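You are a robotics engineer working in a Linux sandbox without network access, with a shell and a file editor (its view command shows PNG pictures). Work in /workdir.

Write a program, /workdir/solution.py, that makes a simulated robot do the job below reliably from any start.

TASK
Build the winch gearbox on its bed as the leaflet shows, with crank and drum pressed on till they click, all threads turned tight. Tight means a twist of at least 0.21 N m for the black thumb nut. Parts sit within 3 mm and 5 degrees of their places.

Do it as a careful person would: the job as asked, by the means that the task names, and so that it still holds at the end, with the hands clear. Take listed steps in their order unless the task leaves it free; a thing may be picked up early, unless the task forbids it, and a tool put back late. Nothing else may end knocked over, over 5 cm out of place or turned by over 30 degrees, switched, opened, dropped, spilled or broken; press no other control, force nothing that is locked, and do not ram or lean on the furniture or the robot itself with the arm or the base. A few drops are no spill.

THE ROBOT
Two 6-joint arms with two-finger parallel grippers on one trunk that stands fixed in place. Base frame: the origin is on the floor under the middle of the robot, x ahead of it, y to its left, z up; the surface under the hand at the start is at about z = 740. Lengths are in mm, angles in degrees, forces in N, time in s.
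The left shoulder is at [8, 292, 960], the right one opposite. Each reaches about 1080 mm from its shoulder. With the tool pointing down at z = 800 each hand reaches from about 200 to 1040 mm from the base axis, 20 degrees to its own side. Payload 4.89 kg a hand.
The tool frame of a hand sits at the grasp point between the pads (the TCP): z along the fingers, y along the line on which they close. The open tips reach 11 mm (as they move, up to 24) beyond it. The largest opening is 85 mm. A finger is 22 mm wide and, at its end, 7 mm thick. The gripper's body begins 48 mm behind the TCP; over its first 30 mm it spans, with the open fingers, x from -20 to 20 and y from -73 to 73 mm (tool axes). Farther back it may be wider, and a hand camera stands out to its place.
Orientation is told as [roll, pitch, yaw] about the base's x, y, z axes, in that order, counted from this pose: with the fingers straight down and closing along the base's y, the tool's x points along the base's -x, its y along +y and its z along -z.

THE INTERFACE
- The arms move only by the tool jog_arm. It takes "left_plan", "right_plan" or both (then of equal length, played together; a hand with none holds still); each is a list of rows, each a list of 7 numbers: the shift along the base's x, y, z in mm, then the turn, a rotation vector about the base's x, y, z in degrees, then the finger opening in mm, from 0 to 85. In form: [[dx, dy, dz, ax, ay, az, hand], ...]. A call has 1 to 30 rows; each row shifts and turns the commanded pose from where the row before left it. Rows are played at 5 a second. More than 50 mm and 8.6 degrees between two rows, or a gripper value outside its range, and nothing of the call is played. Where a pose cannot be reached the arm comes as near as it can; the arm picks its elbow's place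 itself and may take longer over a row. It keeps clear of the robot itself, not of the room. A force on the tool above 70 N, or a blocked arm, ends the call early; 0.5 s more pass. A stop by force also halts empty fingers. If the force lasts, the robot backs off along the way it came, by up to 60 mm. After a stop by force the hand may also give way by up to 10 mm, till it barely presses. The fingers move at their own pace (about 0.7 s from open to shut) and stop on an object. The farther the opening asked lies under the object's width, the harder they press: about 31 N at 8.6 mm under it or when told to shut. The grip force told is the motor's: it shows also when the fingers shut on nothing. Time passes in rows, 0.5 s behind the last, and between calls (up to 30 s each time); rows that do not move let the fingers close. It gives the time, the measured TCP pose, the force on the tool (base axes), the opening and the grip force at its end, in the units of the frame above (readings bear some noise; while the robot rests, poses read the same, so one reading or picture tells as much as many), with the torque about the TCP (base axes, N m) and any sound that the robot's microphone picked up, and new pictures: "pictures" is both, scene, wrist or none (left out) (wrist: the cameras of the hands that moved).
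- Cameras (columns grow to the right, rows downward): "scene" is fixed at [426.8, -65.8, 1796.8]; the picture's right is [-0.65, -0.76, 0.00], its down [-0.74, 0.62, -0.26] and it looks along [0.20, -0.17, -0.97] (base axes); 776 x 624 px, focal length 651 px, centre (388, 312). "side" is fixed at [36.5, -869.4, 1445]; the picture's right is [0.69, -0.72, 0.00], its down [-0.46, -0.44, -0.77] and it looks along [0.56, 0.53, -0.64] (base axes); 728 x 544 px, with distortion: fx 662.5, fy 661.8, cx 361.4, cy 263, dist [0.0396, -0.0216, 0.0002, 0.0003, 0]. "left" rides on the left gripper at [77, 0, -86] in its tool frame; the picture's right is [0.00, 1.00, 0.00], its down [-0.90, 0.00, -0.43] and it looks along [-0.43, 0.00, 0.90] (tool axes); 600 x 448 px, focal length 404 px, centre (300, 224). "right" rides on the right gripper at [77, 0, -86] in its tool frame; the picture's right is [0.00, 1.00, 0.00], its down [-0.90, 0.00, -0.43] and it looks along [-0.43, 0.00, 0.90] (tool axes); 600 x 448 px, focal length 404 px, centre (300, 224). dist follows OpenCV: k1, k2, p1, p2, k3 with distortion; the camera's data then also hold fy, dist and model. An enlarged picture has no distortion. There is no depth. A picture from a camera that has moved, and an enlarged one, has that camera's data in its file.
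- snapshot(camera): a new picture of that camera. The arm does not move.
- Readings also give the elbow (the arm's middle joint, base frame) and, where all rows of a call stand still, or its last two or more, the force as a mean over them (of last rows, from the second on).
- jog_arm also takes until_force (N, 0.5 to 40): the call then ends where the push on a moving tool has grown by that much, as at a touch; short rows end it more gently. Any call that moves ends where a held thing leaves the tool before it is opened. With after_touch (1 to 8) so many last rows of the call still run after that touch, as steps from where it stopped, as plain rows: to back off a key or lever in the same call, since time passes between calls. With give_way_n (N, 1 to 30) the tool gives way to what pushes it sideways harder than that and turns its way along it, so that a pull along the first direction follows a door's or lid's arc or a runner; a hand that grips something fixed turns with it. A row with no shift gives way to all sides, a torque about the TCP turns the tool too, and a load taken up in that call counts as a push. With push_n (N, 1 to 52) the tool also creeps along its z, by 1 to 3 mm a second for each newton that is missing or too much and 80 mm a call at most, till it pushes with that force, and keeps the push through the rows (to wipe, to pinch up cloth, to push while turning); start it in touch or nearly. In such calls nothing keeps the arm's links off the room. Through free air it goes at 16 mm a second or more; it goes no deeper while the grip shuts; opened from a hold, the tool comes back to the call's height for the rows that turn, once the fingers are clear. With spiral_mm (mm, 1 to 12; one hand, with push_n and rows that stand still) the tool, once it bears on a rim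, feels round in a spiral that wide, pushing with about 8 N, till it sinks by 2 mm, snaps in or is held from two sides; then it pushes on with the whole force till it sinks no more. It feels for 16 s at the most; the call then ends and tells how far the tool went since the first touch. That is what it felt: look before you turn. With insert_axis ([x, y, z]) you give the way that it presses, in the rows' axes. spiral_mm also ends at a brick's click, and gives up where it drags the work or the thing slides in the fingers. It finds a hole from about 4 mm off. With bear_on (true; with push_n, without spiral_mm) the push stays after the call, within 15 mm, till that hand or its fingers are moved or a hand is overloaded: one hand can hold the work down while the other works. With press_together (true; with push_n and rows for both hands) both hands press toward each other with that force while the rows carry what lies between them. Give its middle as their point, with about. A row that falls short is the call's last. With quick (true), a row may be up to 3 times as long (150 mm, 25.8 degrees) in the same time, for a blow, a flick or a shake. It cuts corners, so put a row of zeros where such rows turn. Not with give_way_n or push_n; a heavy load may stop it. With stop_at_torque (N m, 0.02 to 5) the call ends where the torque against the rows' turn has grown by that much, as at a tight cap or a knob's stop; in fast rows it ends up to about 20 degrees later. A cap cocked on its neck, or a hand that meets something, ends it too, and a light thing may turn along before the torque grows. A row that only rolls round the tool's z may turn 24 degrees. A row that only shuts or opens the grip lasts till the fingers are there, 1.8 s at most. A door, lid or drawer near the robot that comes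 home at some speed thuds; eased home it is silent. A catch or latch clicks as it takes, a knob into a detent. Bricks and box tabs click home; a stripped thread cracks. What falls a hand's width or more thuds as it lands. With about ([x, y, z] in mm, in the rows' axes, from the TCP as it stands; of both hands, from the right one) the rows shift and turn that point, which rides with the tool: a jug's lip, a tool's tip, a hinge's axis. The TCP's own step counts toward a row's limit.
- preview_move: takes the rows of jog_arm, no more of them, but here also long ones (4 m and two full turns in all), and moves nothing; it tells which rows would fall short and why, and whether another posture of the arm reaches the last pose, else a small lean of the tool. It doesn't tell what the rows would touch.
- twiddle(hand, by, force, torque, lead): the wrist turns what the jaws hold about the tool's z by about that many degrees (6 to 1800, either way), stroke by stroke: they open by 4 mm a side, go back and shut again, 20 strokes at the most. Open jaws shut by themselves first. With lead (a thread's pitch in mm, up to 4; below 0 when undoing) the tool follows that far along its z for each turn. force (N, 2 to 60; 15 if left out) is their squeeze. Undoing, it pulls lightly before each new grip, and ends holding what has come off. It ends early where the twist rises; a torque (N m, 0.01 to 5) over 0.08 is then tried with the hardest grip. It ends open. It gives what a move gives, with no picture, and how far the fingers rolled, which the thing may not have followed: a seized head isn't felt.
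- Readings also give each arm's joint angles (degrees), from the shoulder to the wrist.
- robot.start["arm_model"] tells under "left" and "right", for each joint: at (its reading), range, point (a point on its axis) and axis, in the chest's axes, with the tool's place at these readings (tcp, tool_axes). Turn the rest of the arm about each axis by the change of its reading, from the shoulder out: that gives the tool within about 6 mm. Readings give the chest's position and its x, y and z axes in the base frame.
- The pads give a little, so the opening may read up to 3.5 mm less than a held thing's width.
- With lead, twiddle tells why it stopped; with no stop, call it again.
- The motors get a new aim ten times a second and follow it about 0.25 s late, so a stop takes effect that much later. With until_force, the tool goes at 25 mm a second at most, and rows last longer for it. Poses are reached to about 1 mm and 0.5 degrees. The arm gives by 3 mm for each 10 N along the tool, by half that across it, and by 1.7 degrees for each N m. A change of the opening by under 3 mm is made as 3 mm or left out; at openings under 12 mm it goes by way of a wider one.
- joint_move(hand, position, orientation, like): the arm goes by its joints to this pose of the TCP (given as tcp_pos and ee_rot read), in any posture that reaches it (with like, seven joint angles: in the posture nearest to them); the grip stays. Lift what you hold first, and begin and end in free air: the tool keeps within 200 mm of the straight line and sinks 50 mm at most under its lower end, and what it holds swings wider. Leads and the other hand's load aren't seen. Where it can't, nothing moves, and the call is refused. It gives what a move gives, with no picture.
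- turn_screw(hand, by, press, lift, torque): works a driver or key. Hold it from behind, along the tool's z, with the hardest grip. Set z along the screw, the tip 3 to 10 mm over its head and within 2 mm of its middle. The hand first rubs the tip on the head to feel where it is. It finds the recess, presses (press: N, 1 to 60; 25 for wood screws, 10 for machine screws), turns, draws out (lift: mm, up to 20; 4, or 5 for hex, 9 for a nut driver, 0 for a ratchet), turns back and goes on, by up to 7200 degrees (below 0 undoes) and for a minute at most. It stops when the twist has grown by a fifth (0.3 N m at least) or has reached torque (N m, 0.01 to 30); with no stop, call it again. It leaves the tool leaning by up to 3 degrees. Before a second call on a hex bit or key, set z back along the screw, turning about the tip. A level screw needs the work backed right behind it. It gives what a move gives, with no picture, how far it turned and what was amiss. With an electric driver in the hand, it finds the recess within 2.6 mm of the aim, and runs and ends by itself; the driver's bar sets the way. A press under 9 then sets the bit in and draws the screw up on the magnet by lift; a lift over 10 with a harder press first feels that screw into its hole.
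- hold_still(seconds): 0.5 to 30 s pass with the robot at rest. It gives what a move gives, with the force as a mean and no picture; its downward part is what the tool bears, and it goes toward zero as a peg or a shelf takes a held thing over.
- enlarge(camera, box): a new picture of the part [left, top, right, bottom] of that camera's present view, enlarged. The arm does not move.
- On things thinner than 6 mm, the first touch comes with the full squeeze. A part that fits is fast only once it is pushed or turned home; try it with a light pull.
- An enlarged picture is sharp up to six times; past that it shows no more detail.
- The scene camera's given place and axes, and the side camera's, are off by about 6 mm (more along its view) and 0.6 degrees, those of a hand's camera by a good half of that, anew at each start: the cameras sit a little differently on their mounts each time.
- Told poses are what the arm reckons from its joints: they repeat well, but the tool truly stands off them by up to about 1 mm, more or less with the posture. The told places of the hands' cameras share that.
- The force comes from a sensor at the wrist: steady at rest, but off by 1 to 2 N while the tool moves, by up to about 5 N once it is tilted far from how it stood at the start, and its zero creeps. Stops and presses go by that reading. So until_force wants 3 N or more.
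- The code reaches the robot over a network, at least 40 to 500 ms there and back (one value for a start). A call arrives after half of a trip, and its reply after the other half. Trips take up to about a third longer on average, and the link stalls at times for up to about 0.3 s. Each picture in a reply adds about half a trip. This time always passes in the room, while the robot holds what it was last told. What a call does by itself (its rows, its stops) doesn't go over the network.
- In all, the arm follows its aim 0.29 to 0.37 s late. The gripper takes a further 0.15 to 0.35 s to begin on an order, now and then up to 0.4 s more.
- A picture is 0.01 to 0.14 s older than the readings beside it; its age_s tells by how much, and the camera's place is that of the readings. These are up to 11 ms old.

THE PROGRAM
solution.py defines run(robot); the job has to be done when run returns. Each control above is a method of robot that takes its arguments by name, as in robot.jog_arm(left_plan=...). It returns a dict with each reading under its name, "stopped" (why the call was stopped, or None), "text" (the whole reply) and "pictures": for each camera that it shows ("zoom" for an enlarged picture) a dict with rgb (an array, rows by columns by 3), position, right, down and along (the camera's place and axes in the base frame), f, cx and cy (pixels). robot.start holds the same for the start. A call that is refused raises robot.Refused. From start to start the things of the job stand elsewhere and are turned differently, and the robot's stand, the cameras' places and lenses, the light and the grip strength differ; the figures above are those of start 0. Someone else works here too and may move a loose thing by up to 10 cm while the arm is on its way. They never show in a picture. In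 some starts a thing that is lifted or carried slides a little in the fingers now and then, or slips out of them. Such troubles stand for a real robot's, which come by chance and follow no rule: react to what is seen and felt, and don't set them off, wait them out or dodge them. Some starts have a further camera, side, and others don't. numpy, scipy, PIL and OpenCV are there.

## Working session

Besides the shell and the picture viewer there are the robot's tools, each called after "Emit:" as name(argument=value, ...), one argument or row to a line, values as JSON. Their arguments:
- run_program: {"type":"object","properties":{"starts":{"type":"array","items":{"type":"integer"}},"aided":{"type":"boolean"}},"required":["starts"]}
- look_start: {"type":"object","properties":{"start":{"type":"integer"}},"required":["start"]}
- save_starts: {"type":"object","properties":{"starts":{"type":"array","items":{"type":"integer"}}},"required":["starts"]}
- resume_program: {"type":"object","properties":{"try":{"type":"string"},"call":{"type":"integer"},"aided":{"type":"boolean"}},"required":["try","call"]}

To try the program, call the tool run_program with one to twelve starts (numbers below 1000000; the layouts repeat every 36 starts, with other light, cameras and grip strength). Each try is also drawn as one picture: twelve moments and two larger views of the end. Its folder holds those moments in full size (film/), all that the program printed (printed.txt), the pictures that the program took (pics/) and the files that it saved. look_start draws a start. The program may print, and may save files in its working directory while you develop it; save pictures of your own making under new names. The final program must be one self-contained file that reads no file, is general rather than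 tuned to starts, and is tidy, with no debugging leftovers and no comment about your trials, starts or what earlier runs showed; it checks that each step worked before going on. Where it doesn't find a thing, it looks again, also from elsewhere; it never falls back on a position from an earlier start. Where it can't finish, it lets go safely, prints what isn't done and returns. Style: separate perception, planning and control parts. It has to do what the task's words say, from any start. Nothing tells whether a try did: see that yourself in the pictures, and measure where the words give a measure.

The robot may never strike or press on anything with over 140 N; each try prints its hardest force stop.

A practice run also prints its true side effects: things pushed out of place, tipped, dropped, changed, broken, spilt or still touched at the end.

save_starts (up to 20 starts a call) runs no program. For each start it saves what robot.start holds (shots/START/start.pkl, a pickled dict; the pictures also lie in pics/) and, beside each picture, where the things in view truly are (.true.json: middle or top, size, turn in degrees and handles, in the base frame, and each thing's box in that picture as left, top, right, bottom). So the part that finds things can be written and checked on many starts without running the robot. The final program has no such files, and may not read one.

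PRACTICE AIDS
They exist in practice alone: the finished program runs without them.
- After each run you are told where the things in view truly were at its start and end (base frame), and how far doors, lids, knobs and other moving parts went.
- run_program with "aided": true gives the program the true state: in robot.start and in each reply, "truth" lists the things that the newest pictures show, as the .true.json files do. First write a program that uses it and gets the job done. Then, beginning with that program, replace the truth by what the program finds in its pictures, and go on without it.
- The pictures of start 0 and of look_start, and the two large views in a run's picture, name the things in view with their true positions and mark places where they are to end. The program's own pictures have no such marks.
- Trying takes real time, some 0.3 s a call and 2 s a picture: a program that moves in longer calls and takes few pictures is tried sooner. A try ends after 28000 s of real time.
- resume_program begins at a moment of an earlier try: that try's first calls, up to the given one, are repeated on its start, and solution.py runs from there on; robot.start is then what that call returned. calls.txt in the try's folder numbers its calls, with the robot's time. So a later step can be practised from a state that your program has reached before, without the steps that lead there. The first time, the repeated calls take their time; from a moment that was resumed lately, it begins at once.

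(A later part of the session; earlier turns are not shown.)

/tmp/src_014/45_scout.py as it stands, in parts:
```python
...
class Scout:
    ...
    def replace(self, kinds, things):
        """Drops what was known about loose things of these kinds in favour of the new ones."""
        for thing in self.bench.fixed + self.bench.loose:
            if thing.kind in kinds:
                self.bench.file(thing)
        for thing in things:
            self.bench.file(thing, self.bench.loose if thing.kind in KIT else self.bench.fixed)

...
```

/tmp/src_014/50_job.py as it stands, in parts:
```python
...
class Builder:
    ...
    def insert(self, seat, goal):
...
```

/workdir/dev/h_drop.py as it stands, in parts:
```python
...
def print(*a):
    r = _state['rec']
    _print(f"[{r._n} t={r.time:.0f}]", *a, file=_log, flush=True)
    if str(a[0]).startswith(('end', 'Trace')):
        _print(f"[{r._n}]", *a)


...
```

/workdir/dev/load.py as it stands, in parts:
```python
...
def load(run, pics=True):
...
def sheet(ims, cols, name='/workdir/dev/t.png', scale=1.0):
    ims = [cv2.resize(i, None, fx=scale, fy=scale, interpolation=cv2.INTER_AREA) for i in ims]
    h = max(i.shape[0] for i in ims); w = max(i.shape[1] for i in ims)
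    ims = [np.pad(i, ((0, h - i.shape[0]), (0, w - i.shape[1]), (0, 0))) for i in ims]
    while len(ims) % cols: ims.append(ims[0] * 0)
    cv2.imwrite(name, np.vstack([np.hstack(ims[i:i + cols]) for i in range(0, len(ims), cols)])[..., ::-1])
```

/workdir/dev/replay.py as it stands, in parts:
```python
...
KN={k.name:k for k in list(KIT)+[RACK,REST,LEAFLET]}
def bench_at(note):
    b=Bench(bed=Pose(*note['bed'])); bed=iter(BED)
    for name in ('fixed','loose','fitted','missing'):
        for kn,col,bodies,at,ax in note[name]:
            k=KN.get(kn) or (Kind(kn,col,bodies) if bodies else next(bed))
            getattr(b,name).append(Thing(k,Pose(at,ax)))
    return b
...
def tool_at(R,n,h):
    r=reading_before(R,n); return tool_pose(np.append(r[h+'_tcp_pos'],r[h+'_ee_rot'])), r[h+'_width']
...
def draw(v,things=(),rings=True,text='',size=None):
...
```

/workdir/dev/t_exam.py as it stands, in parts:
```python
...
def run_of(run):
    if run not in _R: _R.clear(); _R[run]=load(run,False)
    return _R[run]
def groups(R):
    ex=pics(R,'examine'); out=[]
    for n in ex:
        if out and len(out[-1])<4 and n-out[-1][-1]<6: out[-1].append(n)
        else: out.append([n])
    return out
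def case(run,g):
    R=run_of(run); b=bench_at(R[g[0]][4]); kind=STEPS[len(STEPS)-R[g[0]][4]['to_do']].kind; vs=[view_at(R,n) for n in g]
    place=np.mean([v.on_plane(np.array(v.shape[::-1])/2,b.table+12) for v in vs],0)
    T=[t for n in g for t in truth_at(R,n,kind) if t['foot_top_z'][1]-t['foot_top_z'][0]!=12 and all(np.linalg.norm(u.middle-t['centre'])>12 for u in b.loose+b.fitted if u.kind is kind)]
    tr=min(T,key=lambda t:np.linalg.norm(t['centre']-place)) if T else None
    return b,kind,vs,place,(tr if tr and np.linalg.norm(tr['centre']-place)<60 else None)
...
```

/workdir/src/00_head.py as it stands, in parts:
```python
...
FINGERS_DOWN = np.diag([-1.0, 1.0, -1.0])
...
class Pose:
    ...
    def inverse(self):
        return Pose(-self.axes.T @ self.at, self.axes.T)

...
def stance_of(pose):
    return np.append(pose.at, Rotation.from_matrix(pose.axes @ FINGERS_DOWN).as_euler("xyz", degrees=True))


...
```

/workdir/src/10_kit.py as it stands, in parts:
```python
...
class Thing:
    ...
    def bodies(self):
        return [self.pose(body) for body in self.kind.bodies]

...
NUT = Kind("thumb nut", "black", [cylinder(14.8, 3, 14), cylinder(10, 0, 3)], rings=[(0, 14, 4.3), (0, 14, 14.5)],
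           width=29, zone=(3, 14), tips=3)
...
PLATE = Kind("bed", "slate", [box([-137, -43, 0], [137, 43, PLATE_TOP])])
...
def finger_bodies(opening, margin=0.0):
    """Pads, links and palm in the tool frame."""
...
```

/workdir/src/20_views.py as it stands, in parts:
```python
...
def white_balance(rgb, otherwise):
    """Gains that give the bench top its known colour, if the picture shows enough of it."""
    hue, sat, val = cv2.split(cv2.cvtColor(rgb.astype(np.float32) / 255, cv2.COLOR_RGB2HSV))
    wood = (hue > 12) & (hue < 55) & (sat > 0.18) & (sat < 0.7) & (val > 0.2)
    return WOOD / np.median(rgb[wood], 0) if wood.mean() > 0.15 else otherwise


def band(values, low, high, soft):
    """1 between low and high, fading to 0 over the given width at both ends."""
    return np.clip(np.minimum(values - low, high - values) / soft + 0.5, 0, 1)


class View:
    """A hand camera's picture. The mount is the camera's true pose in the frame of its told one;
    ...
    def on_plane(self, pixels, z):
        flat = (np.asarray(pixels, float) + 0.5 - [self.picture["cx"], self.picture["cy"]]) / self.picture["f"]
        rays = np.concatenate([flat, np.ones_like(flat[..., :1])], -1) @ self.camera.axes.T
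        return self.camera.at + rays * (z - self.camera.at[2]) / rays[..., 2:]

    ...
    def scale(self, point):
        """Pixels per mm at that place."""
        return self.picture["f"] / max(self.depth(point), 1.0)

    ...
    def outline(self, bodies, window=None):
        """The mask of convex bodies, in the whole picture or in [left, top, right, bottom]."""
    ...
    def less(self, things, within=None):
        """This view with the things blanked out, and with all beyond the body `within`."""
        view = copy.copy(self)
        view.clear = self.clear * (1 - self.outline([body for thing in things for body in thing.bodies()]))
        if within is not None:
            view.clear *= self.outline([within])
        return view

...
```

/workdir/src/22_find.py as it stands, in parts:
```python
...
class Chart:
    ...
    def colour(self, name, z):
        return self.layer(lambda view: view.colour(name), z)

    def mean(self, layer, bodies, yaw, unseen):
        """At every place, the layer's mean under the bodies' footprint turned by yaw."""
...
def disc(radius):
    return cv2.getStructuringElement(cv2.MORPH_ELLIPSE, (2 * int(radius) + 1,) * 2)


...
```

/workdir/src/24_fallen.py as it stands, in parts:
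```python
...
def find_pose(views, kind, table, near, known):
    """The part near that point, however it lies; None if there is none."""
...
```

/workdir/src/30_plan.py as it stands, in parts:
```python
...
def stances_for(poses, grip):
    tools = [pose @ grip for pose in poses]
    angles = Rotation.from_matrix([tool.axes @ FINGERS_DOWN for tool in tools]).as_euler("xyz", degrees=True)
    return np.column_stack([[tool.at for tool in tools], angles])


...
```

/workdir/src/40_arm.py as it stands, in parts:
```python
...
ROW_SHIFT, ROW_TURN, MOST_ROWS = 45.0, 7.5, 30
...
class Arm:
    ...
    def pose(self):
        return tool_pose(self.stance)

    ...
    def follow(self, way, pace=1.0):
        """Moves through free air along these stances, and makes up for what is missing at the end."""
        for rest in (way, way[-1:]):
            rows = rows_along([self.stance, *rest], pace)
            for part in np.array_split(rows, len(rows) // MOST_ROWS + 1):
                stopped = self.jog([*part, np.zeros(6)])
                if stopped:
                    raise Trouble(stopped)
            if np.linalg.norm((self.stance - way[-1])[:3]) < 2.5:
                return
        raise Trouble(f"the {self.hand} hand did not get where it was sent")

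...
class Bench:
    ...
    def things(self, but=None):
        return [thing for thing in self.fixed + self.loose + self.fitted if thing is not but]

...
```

```bash
cd /workdir && cat dev/t_exam.py dev/load.py dev/t_rec.py dev/show.py dev/replay.py; ls; ls runs 2>/dev/null | head -80
```

```text
from replay import *
_R={}
def run_of(run):
    if run not in _R: _R.clear(); _R[run]=load(run,False)
    return _R[run]
def groups(R):
    ex=pics(R,'examine'); out=[]
    for n in ex:
        if out and len(out[-1])<4 and n-out[-1][-1]<6: out[-1].append(n)
        else: out.append([n])
    return out
def case(run,g):
    R=run_of(run); b=bench_at(R[g[0]][4]); kind=STEPS[len(STEPS)-R[g[0]][4]['to_do']].kind; vs=[view_at(R,n) for n in g]
    place=np.mean([v.on_plane(np.array(v.shape[::-1])/2,b.table+12) for v in vs],0)
    T=[t for n in g for t in truth_at(R,n,kind) if t['foot_top_z'][1]-t['foot_top_z'][0]!=12 and all(np.linalg.norm(u.middle-t['centre'])>12 for u in b.loose+b.fitted if u.kind is kind)]
    tr=min(T,key=lambda t:np.linalg.norm(t['centre']-place)) if T else None
    return b,kind,vs,place,(tr if tr and np.linalg.norm(tr['centre']-place)<60 else None)
if __name__=='__main__':
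    ims=[]
    for a in sys.argv[1:]:
        run,n=a.split(':'); R=run_of(run); g=[g for g in groups(R) if g[0]>int(n)][0]
        b,kind,vs,place,tr=case(run,g); t=find_pose(vs,kind,b.table,place,b.things())
        print(a,g,tr and (tr['centre'],tr['tilt']),t and (t.middle,round(t.tilt)))
        for v in vs[:3]:
            ims.append(draw(v,[(t,(255,0,0))] if t else [],rings=False,text=a[4:],size=300))
        for v in vs[:2]:
            v2=v.less_misleading(b.things(),Thing(kind,Pose(place-UP*kind.height/2)))
            ims.append(cv2.resize(np.uint8(np.dstack([v.colour(kind.colour)*255,v.colour(kind.colour)*v2.clear*255,(1-v2.clear)*120])),(300,224)))
    sheet(ims,5)
import pickle, cv2, glob, sys, numpy as np
np.set_printoptions(precision=2, suppress=True, linewidth=170)
def core():
    ns = {'__name__': 'core'}
    import types
    m = types.ModuleType('core'); sys.modules['core'] = m
    for f in sorted(glob.glob('/workdir/src/*.py')):
        exec(compile(open(f).read(), f, 'exec'), m.__dict__)
    return m
def load(run, pics=True):
    f = open((glob.glob(f'/workdir/runs/{run}/rec.pkl') or glob.glob(f'/workdir/runs/{run}*/rec.pkl'))[0], 'rb'); out = []
    while True:
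        try: x = pickle.load(f)
        except Exception: break
        if pics:
            for p in x[3]['pictures'].values(): p['rgb'] = cv2.imdecode(p['rgb'], 1)
        out.append(x)
    return out
def sheet(ims, cols, name='/workdir/dev/t.png', scale=1.0):
    ims = [cv2.resize(i, None, fx=scale, fy=scale, interpolation=cv2.INTER_AREA) for i in ims]
    h = max(i.shape[0] for i in ims); w = max(i.shape[1] for i in ims)
    ims = [np.pad(i, ((0, h - i.shape[0]), (0, w - i.shape[1]), (0, 0))) for i in ims]
    while len(ims) % cols: ims.append(ims[0] * 0)
    cv2.imwrite(name, np.vstack([np.hstack(ims[i:i + cols]) for i in range(0, len(ims), cols)])[..., ::-1])
from replay import *
import re
from itertools import groupby
def short(m): return m.replace('there is no way to take it','noway').replace('it is no longer where it was seen','gone').replace('the fingers did not close on it','empty').replace('the fingers met something on the way down','met').replace('it does not go on to its seat','stuck').replace('it is not on its seat','notseat')
for d in sorted(sum([glob.glob('/workdir/runs/'+a+'*') for a in sys.argv[1:]],[])):
    run=d.split('/')[-1]; R=load(run,False); print('==',run)
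    L=[(int(m[1]),m[2]) for m in (re.match(r'\[(\d+) t=\d+\] (.*)',l) for l in open(d+'/log.txt')) if m]
    for i,(n,msg) in enumerate(L):
        if 'injected' in msg or 'left the tool' in msg or 'slipped' in msg:
            note=R[n-1][4] if R[n-1][4]['held'] else R[n][4]
            if not note['held']: print(' ',n,msg[:90]); continue
            h,kn,at,ax=note['held']; kind=KN[kn]; bed=Pose(*note['bed']); p=bed.inverse()@(tool_at(R,n,h)[0]@Pose(at,ax))
            rest=[]
            for n2,m2 in L[i+1:]:
                rest.append(short(m2.split(': ',1)[-1])[:32] if not m2.startswith('done') else 'DONE')
                if m2.startswith('done'): break
            ex=[k for k in pics(R,'examine') if n<k<=n2][:4]; tr=None; est=''
            if ex:
                b=bench_at(R[ex[-1]][4]); b2=bench_at(R[min(ex[-1]+1,len(R)-1)][4]); new=[t for t in b2.loose+b2.missing if t.kind is kind and not any(np.allclose(t.pose.at,u.pose.at) for u in b.loose+b.missing+b.fitted)]
                est=[(bed.inverse()(t.middle).round().tolist(),round(t.tilt)) for t in new]
            b=bench_at(R[n][4])
            for k in pics(R):
                if k>n and not tr:
                    T=[t for t in truth_at(R,k,kind) if all(np.linalg.norm(u.middle-t['centre'])>12 for u in b.loose+b.fitted if u.kind is kind) and t['foot_top_z'][1]-t['foot_top_z'][0]!=12]
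                    if T: tr=(bed.inverse()(T[0]['centre']).round().tolist(),T[0]['tilt'])
            print(f" {n} {kn[:12]:12} from{p.at.round().tolist()} true{tr} est{est} ->",' '.join(f'{k}x{len(list(g))}' for k,g in groupby(rest)).replace('x1 ',' ')[:150])
import sys; sys.path.insert(0,'/workdir/dev')
from load import *
run=sys.argv[1]; a=int(sys.argv[2]) if len(sys.argv)>2 else 0; b=int(sys.argv[3]) if len(sys.argv)>3 else 10**6
for n,name,given,r,note in load(run,False):
    if a<=n<=b:
        h='left' if ('left_plan' in given or given.get('camera')=='left' or given.get('hand')=='left') else 'right'
        st='>'.join(s for s in note.get('stack',[]) if s not in('run','build','fit','call','jog','follow','bring'))[-24:]
        if name=='enlarge':
            if len(sys.argv)>4: print(n,st,[(t['centre'],t['yaw'],t['tilt']) for t in r.get('truth') or [] if sys.argv[4] in t['name']])
            continue
        plan=np.array(given.get(h+'_plan',[[0]*7]))
        o=' '.join(f'{k[:6]}={v}' for k,v in given.items() if not k.endswith('_plan') and k not in('camera','hand','insert_axis','box','about'))
        f=lambda v,d=1:' '.join(f'{x:.{d}f}' for x in v)
        stop=(r.get('stopped') or '').replace('the force on the tool changed by as much as was asked','touch').replace('; the commanded pose is now the measured one','').replace('stopped in row','row').replace(' (right hand)','')
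        print(n,h[0],st,f"{len(plan)}r[{f(plan[:,:6].sum(0),0)}]{plan[-1,6]:.0f}",o,'->',f(r[h+'_tcp_pos']),'|',f(r[h+'_ee_rot'],0),'w',r.get(h+'_width'),'F',f(r[h+'_ft_force'],0),stop[:70],r.get('heard') or '')
from layouts import *
KN={k.name:k for k in list(KIT)+[RACK,REST,LEAFLET]}
def bench_at(note):
    b=Bench(bed=Pose(*note['bed'])); bed=iter(BED)
    for name in ('fixed','loose','fitted','missing'):
        for kn,col,bodies,at,ax in note[name]:
            k=KN.get(kn) or (Kind(kn,col,bodies) if bodies else next(bed))
            getattr(b,name).append(Thing(k,Pose(at,ax)))
    return b
def reading_before(R,n):
    while R[n][1]=='enlarge': n-=1
    return R[n][3]
def tool_at(R,n,h):
    r=reading_before(R,n); return tool_pose(np.append(r[h+'_tcp_pos'],r[h+'_ee_rot'])), r[h+'_width']
def view_at(R,n):
    _,name,g,r,note=R[n]; h=g['camera']; p=r['pictures']['zoom']
    if p['rgb'].ndim<3: p['rgb']=cv2.imdecode(p['rgb'],1)
    tool,w=tool_at(R,n,h); a=note['arms'][h]
    return View(p,Pose(a[0],a[1]),white_balance(p['rgb'],a[2]),[tool(b) for b in finger_bodies(w,0.5)])
def draw(v,things=(),rings=True,text='',size=None):
    im=v.picture['rgb'].copy()
    for t,col in things:
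        if t.kind.rings and rings:
            for p in v.project(Rings(t.kind.rings,t.pose).placed(np.zeros((1,4)),0)[0]): cv2.circle(im,(int(p[0]*16),int(p[1]*16)),14,col,-1,cv2.LINE_AA,4)
        else:
            for cnt in cv2.findContours(v.outline(t.bodies()),cv2.RETR_LIST,cv2.CHAIN_APPROX_NONE)[0]: cv2.polylines(im,[cnt],True,col,1)
    if size: im=cv2.resize(im,None,fx=size/im.shape[1],fy=size/im.shape[1],interpolation=cv2.INTER_AREA)
    cv2.putText(im,text,(4,16),0,0.55,(255,255,0),2)
    return im
def truth_at(R,n,kind=None):
    return [t for t in R[n][3].get('truth') or [] if kind is None or K.get(t['name']) is kind]
def pics(R,key=''): return [n for n,name,g,r,note in R if name=='enlarge' and key in '>'.join(note['stack'])]
dev
mk.sh
pics
runs
shots
solution.py
src
start0
003_start0
004_start0
005_start0
006_start0
007_start0
008_start0
009_start0
009_start14
009_start21
009_start26
009_start3
009_start32
010_start0
011_start0
012_start1
012_start11
012_start13
012_start15
012_start16
012_start2
012_start3
012_start4
012_start5
012_start6
012_start7
012_start9
013_start0
013_start14
013_start3
014_start0
014_start1
014_start11
014_start12
014_start14
014_start15
014_start16
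014_start18
014_start26
014_start5
014_start6
014_start8
015_start0
015_start11
015_start12
015_start14
015_start18
015_start20
015_start26
015_start5
016_start1
016_start13
016_start15
016_start16
016_start17
016_start19
016_start2
016_start3
016_start4
016_start6
```

```bash
cd /workdir && python3 - <<'EOF'
import re
def sub(f, a, b):
    s=open(f).read(); assert s.count(a)==1,(f,a,s.count(a)); open(f,'w').write(s.replace(a,b))
sub('src/40_arm.py','np.array_split(rows, len(rows) // MOST_ROWS + 1)','np.array_split(rows, len(rows) // (MOST_ROWS - 1) + 1)')
sub('src/00_head.py','''    return np.append(pose.at, Rotation.from_matrix(pose.axes @ FINGERS_DOWN).as_euler("xyz", degrees=True))
''','''    turn = pose.axes @ FINGERS_DOWN
    sines, cosines = [turn[2, 1], -turn[2, 0], turn[1, 0]], [turn[2, 2], np.hypot(*turn[2, 1:]), turn[0, 0]]
    return np.append(pose.at, np.degrees(np.arctan2(sines, cosines)))
''')
sub('src/30_plan.py','''    tools = [pose @ grip for pose in poses]
    angles = Rotation.from_matrix([tool.axes @ FINGERS_DOWN for tool in tools]).as_euler("xyz", degrees=True)
    return np.column_stack([[tool.at for tool in tools], angles])
''','''    return np.array([stance_of(pose @ grip) for pose in poses])
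''')
EOF
cd dev && python3 t_rec.py 016 2>&1 | cut -c1-210; grep -l "other arm" ../runs/*/log.txt; grep -h "other arm" ../runs/*/log.txt | head -5
```

```text
== 016_start1
 63 axle         from[-57.0, 0.0, 72.0] true([-34.0, 3.0, 34.0], 90) est[] -> notseatx2 DONEx1
 860 axle         from[-89.0, 14.0, 93.0] true([-189.0, 26.0, 4.0], 90) est[] -> DONEx1
== 016_start13
 150 double gear  from[-19.0, 0.0, 95.0] true([-98.0, 63.0, 10.0], 178) est[([-99.0, 62.0, 20.0], 0)] -> notseat gonex4 nowayx2 gonex4 first double gear, second double end, 8 to do, cpu 45, t 740x1
== 016_start15
 186 bridge       from[0.0, 0.0, 99.0] true([1.0, 0.0, 65.0], 0) est -> DONEx1
 216 thumb nut    from[-108.0, -48.0, 89.0] true([-100.0, -82.0, 7.0], 0) est[([-101.0, -81.0, 7.0], 0)] -> DONEx1
 258 thumb nut    from[108.0, -0.0, 99.0] true([109.0, 0.0, 83.0], 0) est -> DONEx1
 279 drum         from[288.0, 216.0, 34.0] true([272.0, 304.0, 21.0], 90) est[([271.0, 304.0, 21.0], 90)] -> stopped in row 7 (right hand): t DONEx1
 298 drum         from[270.0, 290.0, 145.0] true([263.0, 271.0, 16.0], 4) est[([262.0, 271.0, 14.0], 0)] -> DONEx1
 338 crank        from[-57.0, -52.0, 57.0] true([-21.0, -146.0, 10.0], 90) est[([-35.0, -145.0, 12.0], 90)] -> nowayx11 crank end, 1 to do, cpu 101, t 1392x1
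== 016_start16
 63 axle         from[-57.0, 0.0, 43.0] true([-58.0, -0.0, 42.0], 0) est -> DONEx1
 75 axle         from[-49.0, -72.0, 18.0] true([-58.0, -91.0, 4.0], 90) est[([-57.0, -91.0, 4.0], 90)] -> DONEx1
 109 axle         from[-266.0, -79.0, 18.0] true([-278.0, -88.0, 4.0], 90) est[([-277.0, -87.0, 4.0], 90)] -> DONEx1
 144 axle         from[58.0, -0.0, 42.0] true([-324.0, -31.0, 35.0], 9) est[([-107.0, -103.0, 4.0], 90)] -> stopped in row 11 (right hand):  jog_arm was refused: the rows mux2 DONEx1
 165 axle         from[35.0, -22.0, 51.0] true([-108.0, -103.0, 4.0], 90) est[([-107.0, -103.0, 4.0], 90)] -> jog_arm was refused: the rows mux2 DONEx1
  219 short spacer: injected drop
  260 long spacer: stopped in row 13 (right hand): the held thing left the tool; the commanded p
  314 crank pinion: injected drop
  346 first double gear: injected drop
== 016_start17
 206 thumb nut    from[141.0, 199.0, 18.0] true([204.0, 179.0, 7.0], 0) est[([205.0, 178.0, 7.0], 0)] -> DONEx1
 248 thumb nut    from[109.0, 0.0, 98.0] true([108.0, -0.0, 83.0], 0) est -> DONEx1
 269 drum         from[57.0, -0.0, 99.0] true([57.0, -0.0, 86.0], 0) est -> DONEx1
 285 crank        from[-6.0, -79.0, 18.0] true([5.0, -74.0, 20.0], 0) est[([-3.0, -68.0, 11.0], 0)] -> DONEx1
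== 016_start19
 116 short spacer from[1.0, 17.0, 81.0] true([-9.0, 35.0, 17.0], 0) est[([-9.0, 36.0, 15.0], 0)] -> DONEx1
 148 long spacer  from[95.0, -52.0, 59.0] true([117.0, -80.0, 10.0], 0) est[([118.0, -79.0, 10.0], 0)] -> DONEx1
 180 crank pinion from[-57.0, 1.0, 85.0] true([-58.0, -1.0, 57.0], 0) est -> DONEx1
 191 double gear  from[-25.0, -24.0, 95.0] true([-38.0, -79.0, 9.0], 0) est[([-37.0, -78.0, 10.0], 0)] -> DONEx1
 223 double gear  from[-184.0, 99.0, 18.0] true([-235.0, 95.0, 9.0], 0) est[([-234.0, 97.0, 10.0], 0)] -> DONEx1
 255 drum gear    from[8.0, 49.0, 79.0] true([-16.0, 68.0, 24.0], 15) est[([-15.0, 65.0, 28.0], 0)] -> gonex2 empty DONEx1
 370 thumb nut    from[-109.0, 0.0, 95.0] true([-126.0, -27.0, 19.0], 180) est[] -> notseat DONEx1
== 016_start2
 63 axle         from[-94.0, -29.0, 39.0] true([-93.0, -77.0, 5.0], 90) est[] -> DONEx1
 717 axle         from[-233.0, -44.0, 31.0] true([-250.0, -78.0, 27.0], 90) est[([-249.0, -79.0, 25.0], 89)] -> DONEx1
 1133 axle         from[-46.0, 65.0, 20.0] true([-82.0, 52.0, 5.0], 90) est[] -> axle 3, axle 4, short spacer, lo end, 13 to do, cpu 179, t 3006x1
== 016_start3
 113 short spacer from[19.0, -1.0, 84.0] true([34.0, -39.0, 19.0], 90) est[([33.0, -40.0, 18.0], 90)] -> notseat empty DONEx1
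 197 long spacer  from[58.0, 1.0, 82.0] true([79.0, 22.0, 22.0], 0) est[([78.0, 21.0, 20.0], 0)] -> notseat DONEx1
 250 double gear  from[-164.0, 73.0, 28.0] true([-186.0, 71.0, 9.0], 0) est[([-187.0, 70.0, 10.0], 0)] -> DONEx1
 282 double gear  from[-202.0, 73.0, 18.0] true([-246.0, 74.0, 9.0], 0) est[([-247.0, 73.0, 10.0], 0)] -> DONEx1
 338 thumb nut    from[-7.0, -179.0, 19.0] true([28.0, -149.0, 7.0], 0) est[([27.0, -150.0, 7.0], 0)] -> DONEx1
 380 thumb nut    from[105.0, -7.0, 95.0] true([103.0, -84.0, 15.0], 90) est[([102.0, -85.0, 15.0], 90)] -> notseat the left hand did not get where x10 thumb nut 2, drum, crank end, 3 to do, cpu 56, t 1297x1
== 016_start4
 198 thumb nut    from[-16.0, -118.0, 18.0] true([12.0, -134.0, 8.0], 0) est[([12.0, -133.0, 7.0], 0)] -> DONEx1
 240 thumb nut    from[115.0, 1.0, 95.0] true([569.0, -385.0, -724.0], 90) est[] -> notseat thumb nut 2, drum, crank end, 3 to do, cpu 401, t 1250x1
== 016_start6
 63 axle         from[-87.0, 73.0, 18.0] true([-98.0, 91.0, 30.0], 0) est[] -> nowayx3 gone nowayx7 axle 1, axle 2, axle 3, axle 4,  end, 15 to do, cpu 127, t 1513x1
```

```bash
cd /workdir && for d in runs/01[1-6]*; do f=$d/log.txt; [ -f $f ] || f=$d/printed.txt; grep -H -E "left the tool|slipped" $f | cut -c1-130; done; cat dev/layouts.py | head -40; python3 - <<'EOF'
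import sys; sys.path.insert(0,'dev')
from load import *
R=load('016_start13',False)
for x in R[150:170]:
    if x[1]=='enlarge' and x[3].get('truth'):
        print([t for t in x[3]['truth'] if 'purple' in t['name'] or 'double' in t['name']][:1]); break
EOF
```

```text
runs/012_start1/log.txt:96 LOST black thumb nut carry from [ 737. -378.  767.    0.    0.    0.] at [ 700. -331.  899.   -0.   -0.
runs/012_start11/log.txt:74 LOST black thumb nut carry from [ 705. -593.  767.    0.    0.    0.] at [ 779. -424.  900.   -0.    0
runs/012_start15/log.txt:100 LOST drum gear carry from [691.  99. 775.   0.   0.   0.] at [667.   3. 900.   0.  -0.  23.] stopped 
runs/012_start16/log.txt:58 LOST long spacer back from [ 812. -549.  766.    0.    0.    0.] at [ 812. -549.  846.    0.    0.    
runs/014_start0/log.txt:[92 t=200] axle 4: stopped in row 16 (right hand): the held thing left the tool; the commanded pose is now
runs/014_start26/log.txt:[157 t=314] crank pinion: stopped in row 13 (right hand): the held thing left the tool; the commanded pos
runs/014_start5/log.txt:[104 t=234] short spacer: stopped in row 26 (right hand): the held thing left the tool; the commanded pose
runs/016_start1/log.txt:[860 t=1848] axle 2: stopped in row 18 (right hand): the held thing left the tool; the commanded pose is n
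runs/016_start15/log.txt:[298 t=977] drum: stopped in row 7 (right hand): the held thing left the tool; the commanded pose is now 
runs/016_start16/log.txt:[165 t=384] axle 4: stopped in row 11 (right hand): the held thing left the tool; the commanded pose is n
runs/016_start16/log.txt:[260 t=603] long spacer: stopped in row 13 (right hand): the held thing left the tool; the commanded pose
import sys; sys.path.insert(0,'/workdir/dev')
from load import *
c=core(); globals().update({k:v for k,v in c.__dict__.items() if not k.startswith('__')})
import json,time
K = {'steel axle': AXLE, 'short spacer': SHORT_SPACER, 'long spacer': LONG_SPACER, 'crank pinion': PINION, 'double gear': DOUBLE_GEAR, 'drum gear': DRUM_GEAR, 'bearing bridge': BRIDGE, 'black thumb nut': NUT, 'hand crank': CRANK, 'string drum': DRUM}
def truth_of(s):
    T=[]
    for f in glob.glob(f'/workdir/shots/{s}/pics/*.true.json'):
        for t in json.load(open(f))['things']:
            if not any(u['name']==t['name'] and u['centre']==t['centre'] for u in T): T.append(t)
    return T
def layout(s):
    start=pickle.load(open(f'/workdir/shots/{s}/start.pkl','rb'))
    p=start['pictures']['scene']
    v=View(p,Pose(np.zeros(3)),white_balance(p['rgb'],np.ones(3)),[])
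    bed=find_bed([v],740)
    return bed, v
if __name__=='__main__':
    out={}
    for s in range(36):
        bed,v=layout(s)
        if bed is None: print(s,None); continue
        L=find_leaflets([v],bed)
        print(s,bed.at,round(bed.yaw),[(l.pose.at-bed.at,round(l.pose.yaw)) for l in L])
        out[s]=(bed.at,bed.yaw,[(l.pose.at,l.pose.yaw) for l in L])
    pickle.dump(out,open('/workdir/dev/beds.pkl','wb'))
[{'name': 'double gear', 'centre': [648.0, 50.0, 749.0], 'size': [54.0, 54.0, 19.0], 'yaw': 159.0, 'tilt': 0, 'foot_top_z': [740.0, 759.0]}]
```

```bash
cd /workdir/dev && cat > mkcases.py <<'EOF'
from t_exam import *
import os
out=pickle.load(open('cases.pkl','rb')) if os.path.exists('cases.pkl') else {}
for d in sorted(sum([glob.glob('/workdir/runs/'+a+'*') for a in sys.argv[1:]],[])):
    run=d.split('/')[-1]; R=run_of(run); seen=[]; empt=0
    for g in groups(R):
        if len(g)<2: continue
        b,kind,vs,place,tr=case(run,g)
        key=(kind.name,)+(tuple(np.round(tr['centre'])) if tr else tuple(np.round(place/40)))
        if seen.count(key)>=(2 if tr else 1) or (not tr and empt>=6): continue
        seen.append(key); empt+=not tr
        out[f'{run}:{g[0]}']=dict(note=R[g[0]][4],kind=kind.name,place=place,truth=tr,views=[(R[n][2]['camera'],dict(R[n][3]['pictures']['zoom'],rgb=cv2.imencode('.jpg',R[n][3]['pictures']['zoom']['rgb'],[1,97,cv2.IMWRITE_JPEG_SAMPLING_FACTOR, cv2.IMWRITE_JPEG_SAMPLING_FACTOR_444])[1]),(lambda t:(t[0].at,t[0].axes,t[1]))(tool_at(R,n,R[n][2]['camera'])),R[n][4]['arms']) for n in g])
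pickle.dump(out,open('cases.pkl','wb')); print(len(out),Counter((v['kind'],bool(v['truth'])) for v in out.values()))
EOF
cat > t_cases.py <<'EOF'
from replay import *
CASES=pickle.load(open('/workdir/dev/cases.pkl','rb'))
def get(key):
    c=CASES[key]; vs=[]
    for h,p,(at,ax,w),arms in c['views']:
        p=dict(p,rgb=cv2.imdecode(p['rgb'],1)); a=arms[h]; tool=Pose(at,ax)
        vs.append(View(p,Pose(a[0],a[1]),white_balance(p['rgb'],a[2]),[tool(b) for b in finger_bodies(w,0.5)]))
    return bench_at(c['note']),KN[c['kind']],vs,c['place'],c['truth']
def judge(key):
    b,kind,vs,place,tr=get(key); t0=time.process_time(); t=find_pose(vs,kind,b.table,place,b.things()); dt=time.process_time()-t0
    if not tr: return (None if t is None else f'{key} FALSE {kind.name} {b.bed.inverse()(t.middle).round()} {t.tilt:.0f}'),dt
    head=f"{key} {kind.name} {b.bed.inverse()(tr['centre']).round()} tilt {tr['tilt']}"
    if t is None: return head+' MISSED',dt
    pts=np.vstack(kind.bodies); mid=t.pose((pts.min(0)+pts.max(0))/2); e=mid-tr['centre']; tt=min(tr['tilt'],180-tr['tilt']) if kind.reversible else tr['tilt']
    return (None if np.linalg.norm(e)<3.5 and abs(t.tilt-tt)<8 else head+f' OFF {e.round()} {t.tilt:.0f}'),dt
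if __name__=='__main__':
    from multiprocessing import Pool
    keys=[k for k,v in CASES.items() if len(sys.argv)<2 or any(a in v['kind'] or a in k for a in sys.argv[1:])]
    cv2.setNumThreads(1)
    res=Pool(2).map(judge,keys,1)
    for m,_ in res:
        if m: print(m)
    print(len(keys),'cases,',sum(bool(CASES[k]['truth']) for k in keys),'with truth,',sum(bool(m) for m,_ in res),'bad; cpu',np.round([np.mean([d for _,d in res]),max(d for _,d in res)],1))
EOF
time python3 mkcases.py 015 016 && time python3 t_cases.py
```

```text
Traceback (most recent call last):
  File "/workdir/dev/mkcases.py", line 8, in <module>
    b,kind,vs,place,tr=case(run,g)
                       ~~~~^^^^^^^
  File "/workdir/dev/t_exam.py", line 13, in case
    R=run_of(run); b=bench_at(R[g[0]][4]); kind=STEPS[len(STEPS)-R[g[0]][4]['to_do']].kind; vs=[view_at(R,n) for n in g]
                                                                                                ~~~~~~~^^^^^
  File "/workdir/dev/replay.py", line 16, in view_at
    _,name,g,r,note=R[n]; h=g['camera']; p=r['pictures']['zoom']
                    ~^^^
IndexError: list index out of range

real	0m10.265s
user	0m9.429s
sys	0m1.106s
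```

```bash
cd /workdir/dev && python3 - <<'EOF'
from load import *
for d in sorted(glob.glob('/workdir/runs/01[56]*')):
    R=load(d.split('/')[-1],False)
    gaps=[(a[0],b[0]) for a,b in zip(R,R[1:]) if b[0]!=a[0]+1]
    if gaps: print(d,gaps)
EOF
python3 - <<'EOF'
s=open('/workdir/dev/load.py').read()
s=s.replace("        out.append(x)\n","        while len(out) < x[0]: out.append((len(out), 'refused') + out[-1][2:])\n        out.append(x)\n")
open('/workdir/dev/load.py','w').write(s)
EOF
time python3 mkcases.py 015 016 && time python3 t_cases.py
```

```text
/workdir/runs/016_start16 [(183, 185), (193, 195)]
78 Counter({('axle', False): 18, ('axle', True): 13, ('thumb nut', False): 12, ('thumb nut', True): 8, ('double gear', True): 6, ('short spacer', True): 5, ('drum gear', True): 4, ('long spacer', True): 3, ('crank', True): 3, ('drum', True): 2, ('long spacer', False): 2, ('crank pinion', False): 1, ('double gear', False): 1})
016_start1:77 axle [-34.   3.  34.] tilt 90 MISSED
016_start1:133 axle [-34.   3.  34.] tilt 90 MISSED
016_start1:297 axle [-35.  -7.  16.] tilt 90 MISSED
016_start1:352 axle [-35.  -7.  16.] tilt 90 MISSED
016_start13:166 double gear [-98.  63.  10.] tilt 178 OFF [-1.  1.  9.] 0
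016_start13:180 double gear [-98.  63.  10.] tilt 178 OFF [-1.  2.  9.] 0
016_start16:267 FALSE long spacer [289. 145.   8.] 90
016_start16:289 FALSE long spacer [326.  80.  10.] 0
016_start16:321 FALSE crank pinion [ -48. -103.   28.] 0
016_start16:360 FALSE double gear [-29. -59.   6.] 155
016_start19:262 drum gear [-16.  68.  24.] tilt 15 OFF [-3. -1.  3.] 0
016_start19:276 drum gear [-16.  68.  24.] tilt 15 OFF [-3. -1.  3.] 0
016_start19:467 thumb nut [-126.  -27.   19.] tilt 180 MISSED
016_start19:487 FALSE thumb nut [-626.  -60.   99.] 91
016_start19:638 thumb nut [-126.  -27.   19.] tilt 180 MISSED
016_start2:70 axle [-93. -77.   5.] tilt 90 MISSED
016_start2:79 axle [-93. -77.   5.] tilt 90 MISSED
016_start2:1140 axle [-82.  52.   5.] tilt 90 MISSED
016_start2:1196 axle [-82.  52.   5.] tilt 90 MISSED
78 cases, 44 with truth, 19 bad; cpu [  5.5 363.2]
real	0m19.429s
user	0m18.332s
sys	0m1.466s

real	6m36.220s
user	7m9.776s
sys	0m1.974s
```

```bash
cd /workdir/dev && python3 - <<'EOF'
from replay import *
R=load('016_start16',False)
for n in (267,289,321,360):
    print(n,R[n][1],[(t['name'],t['centre'],t['tilt']) for t in R[n][3].get('truth') or []][:6], R[n][4]['bed'][0])
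EOF
cat > t_show.py <<'EOF'
from t_cases import *
ims=[]
for key in sys.argv[1:]:
    b,kind,vs,place,tr=get(key)
    for v in vs: ims.append(draw(v,[],text=key[4:],size=380))
    ims+= [ims[-1]*0]*(4-len(vs))
sheet(ims,4)
EOF
python3 t_show.py 016_start1:77 016_start1:297 016_start2:70 016_start2:1140
```

```text
267 enlarge [] [ 732.48 -250.76  740.04]
289 enlarge [] [ 732.48 -250.76  740.04]
321 enlarge [] [ 732.48 -250.76  740.04]
360 enlarge [] [ 732.48 -250.76  740.04]
```

View /workdir/dev/t.png

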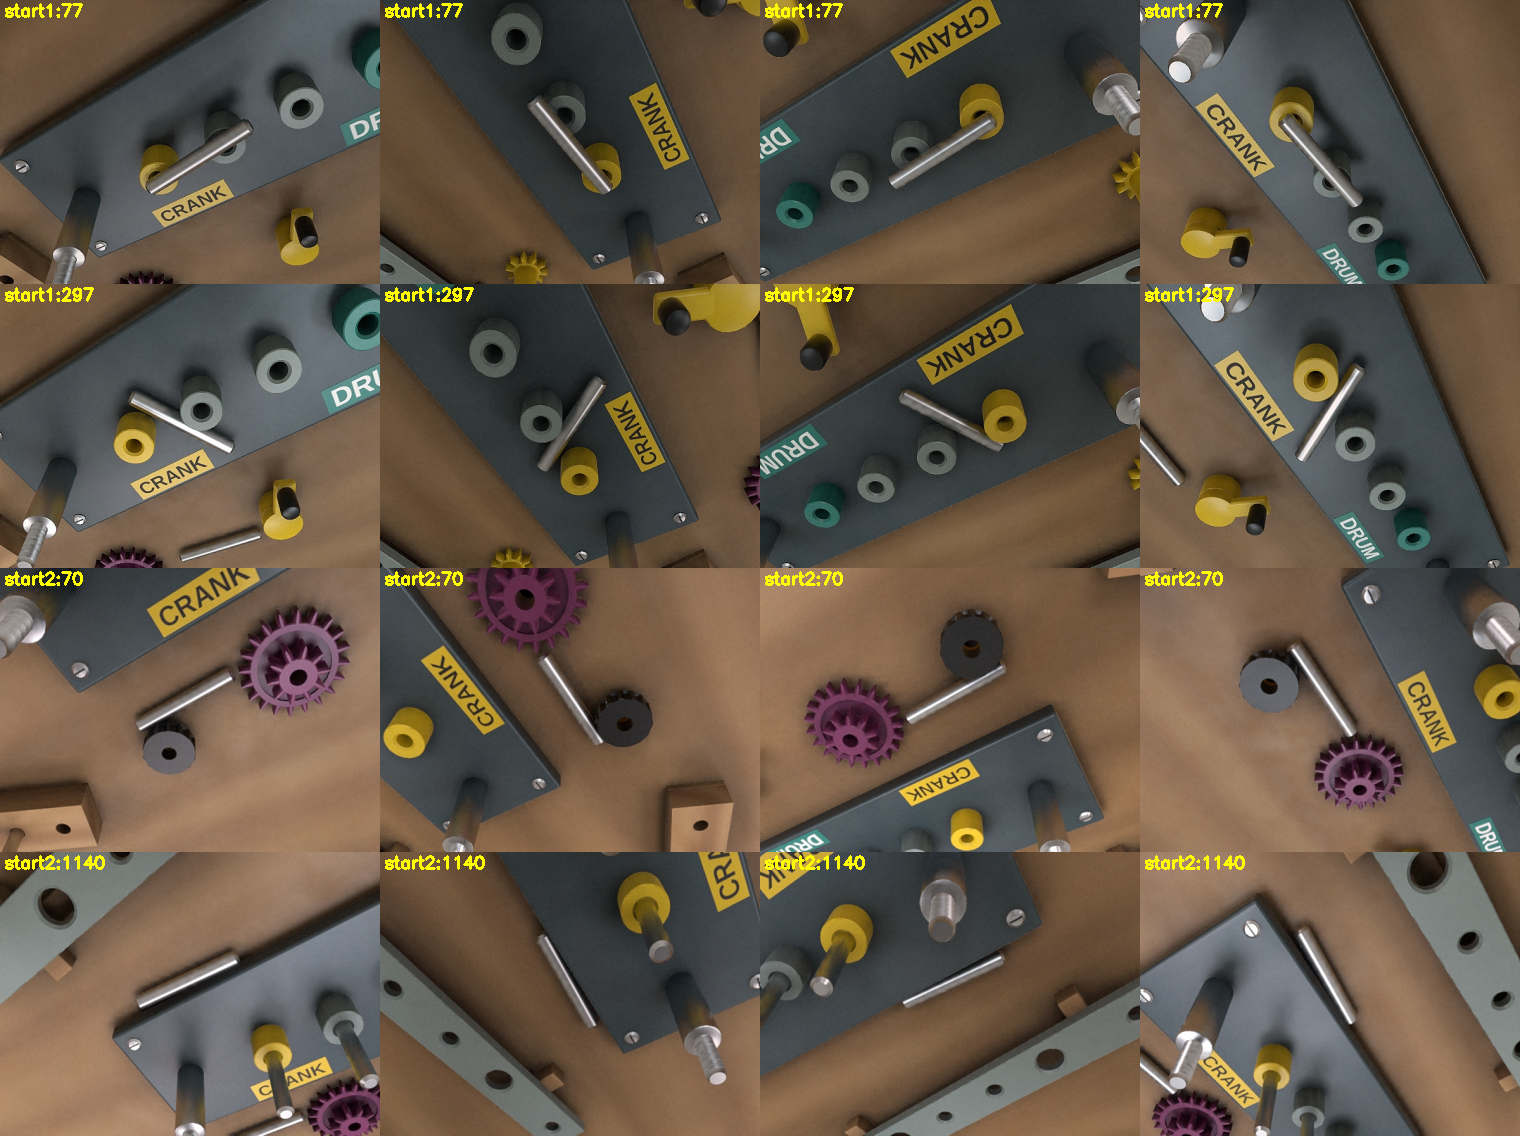

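```bash
cd /workdir/dev && python3 - <<'EOF'
from t_cases import *
for k,v in CASES.items():
    if v['kind'] in('crank',) or k.startswith('016_start16'): print(k,v['kind'],v['truth'] and (v['truth']['tilt'],v['truth']['size']))
EOF
python3 t_show.py 016_start19:467 016_start16:360 016_start15:345 016_start13:166 2>&1 | tail -1
```

```text
016_start15:345 crank (90, [44.0, 24.0, 40.0])
016_start15:357 crank (90, [44.0, 24.0, 40.0])
016_start16:82 axle (90, [8.0, 8.0, 60.0])
016_start16:116 axle (90, [8.0, 8.0, 60.0])
016_start16:172 axle (90, [8.0, 8.0, 60.0])
016_start16:235 short spacer (180, [16.0, 16.0, 10.0])
016_start16:267 long spacer None
016_start16:289 long spacer None
016_start16:321 crank pinion None
016_start16:360 double gear None
016_start17:292 crank (0, [44.0, 24.0, 40.0])
```

View /workdir/dev/t.png

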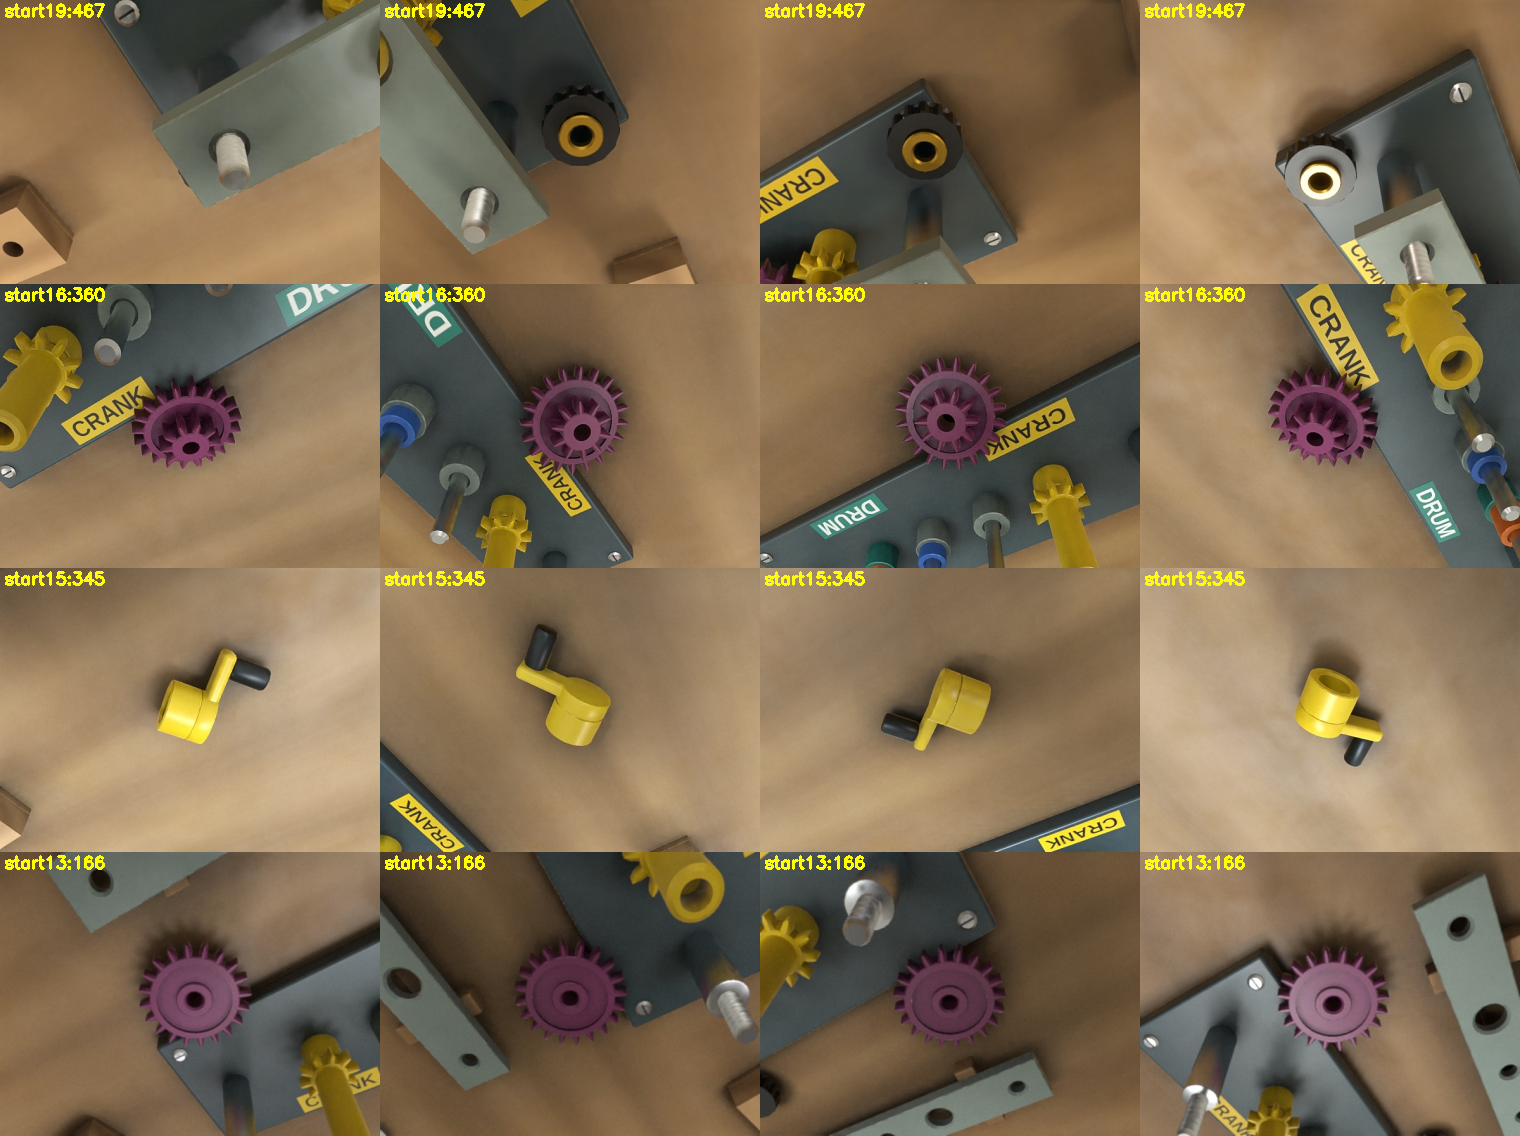

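```bash
cd /workdir/dev && cat > t_x.py <<'EOF'
from t_cases import *
ims=[]
def glint(v):
    sc=v.scale(v.on_plane(np.array(v.shape[::-1])/2,740))
    low=cv2.GaussianBlur(v.rgb,(0,0),0.7).min(2)
    rise=low-cv2.morphologyEx(low,cv2.MORPH_OPEN,disc(5*sc))
    return np.minimum(v.colour('steel'),band(rise/(low+0.05),0.27,2,0.1))
for key in ['016_start1:77','016_start1:297','016_start2:70','016_start2:1140']:
    b,kind,vs,place,tr=get(key)
    for v in vs: ims.append(cv2.resize(np.uint8(np.dstack([glint(v)*255,glint(v)*255,v.colour('steel')*120])),(300,224)))
sheet(ims,4)
# nut against plate
P=[];N=[]
for key,c in CASES.items():
    b,kind,vs,place,tr=get(key)
    for v in vs:
        rgb=cv2.GaussianBlur(v.rgb,(0,0),1); f=np.dstack([(rgb[...,2]-rgb[...,0])/(rgb.mean(2)+0.02),rgb.max(2)])
        pl=[t for t in b.fixed if t.kind is PLATE][0]
        m=cv2.erode(np.uint8(v.less([t for t in b.things() if t is not pl]).clear*v.outline(pl.bodies())),disc(8))>0
        if m.sum()>5000: P.append(np.percentile(f[m],[10,50],axis=0).ravel())
        for t in b.loose:
            if t.kind is NUT:
                m=cv2.erode(np.uint8(v.clear*v.outline(t.bodies())),disc(4))>0
                if m.sum()>2000: N.append(np.percentile(f[m],[50,85],axis=0).ravel())
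print(len(P),np.percentile(P,[2,10,25,50,90],axis=0)); print(len(N),np.percentile(N,[10,50,75,90,98],axis=0))
EOF
python3 t_x.py
```

```text
186 [[-0.41  0.12 -0.12  0.19]
 [-0.2   0.15 -0.08  0.25]
 [-0.11  0.21 -0.06  0.28]
 [-0.07  0.24 -0.01  0.31]
 [ 0.02  0.33  0.07  0.43]]
40 [[-0.18  0.18 -0.17  0.2 ]
 [-0.13  0.22 -0.12  0.24]
 [-0.12  0.29 -0.09  0.34]
 [-0.09  0.37 -0.06  0.39]
 [-0.05  0.4  -0.04  0.46]]
```

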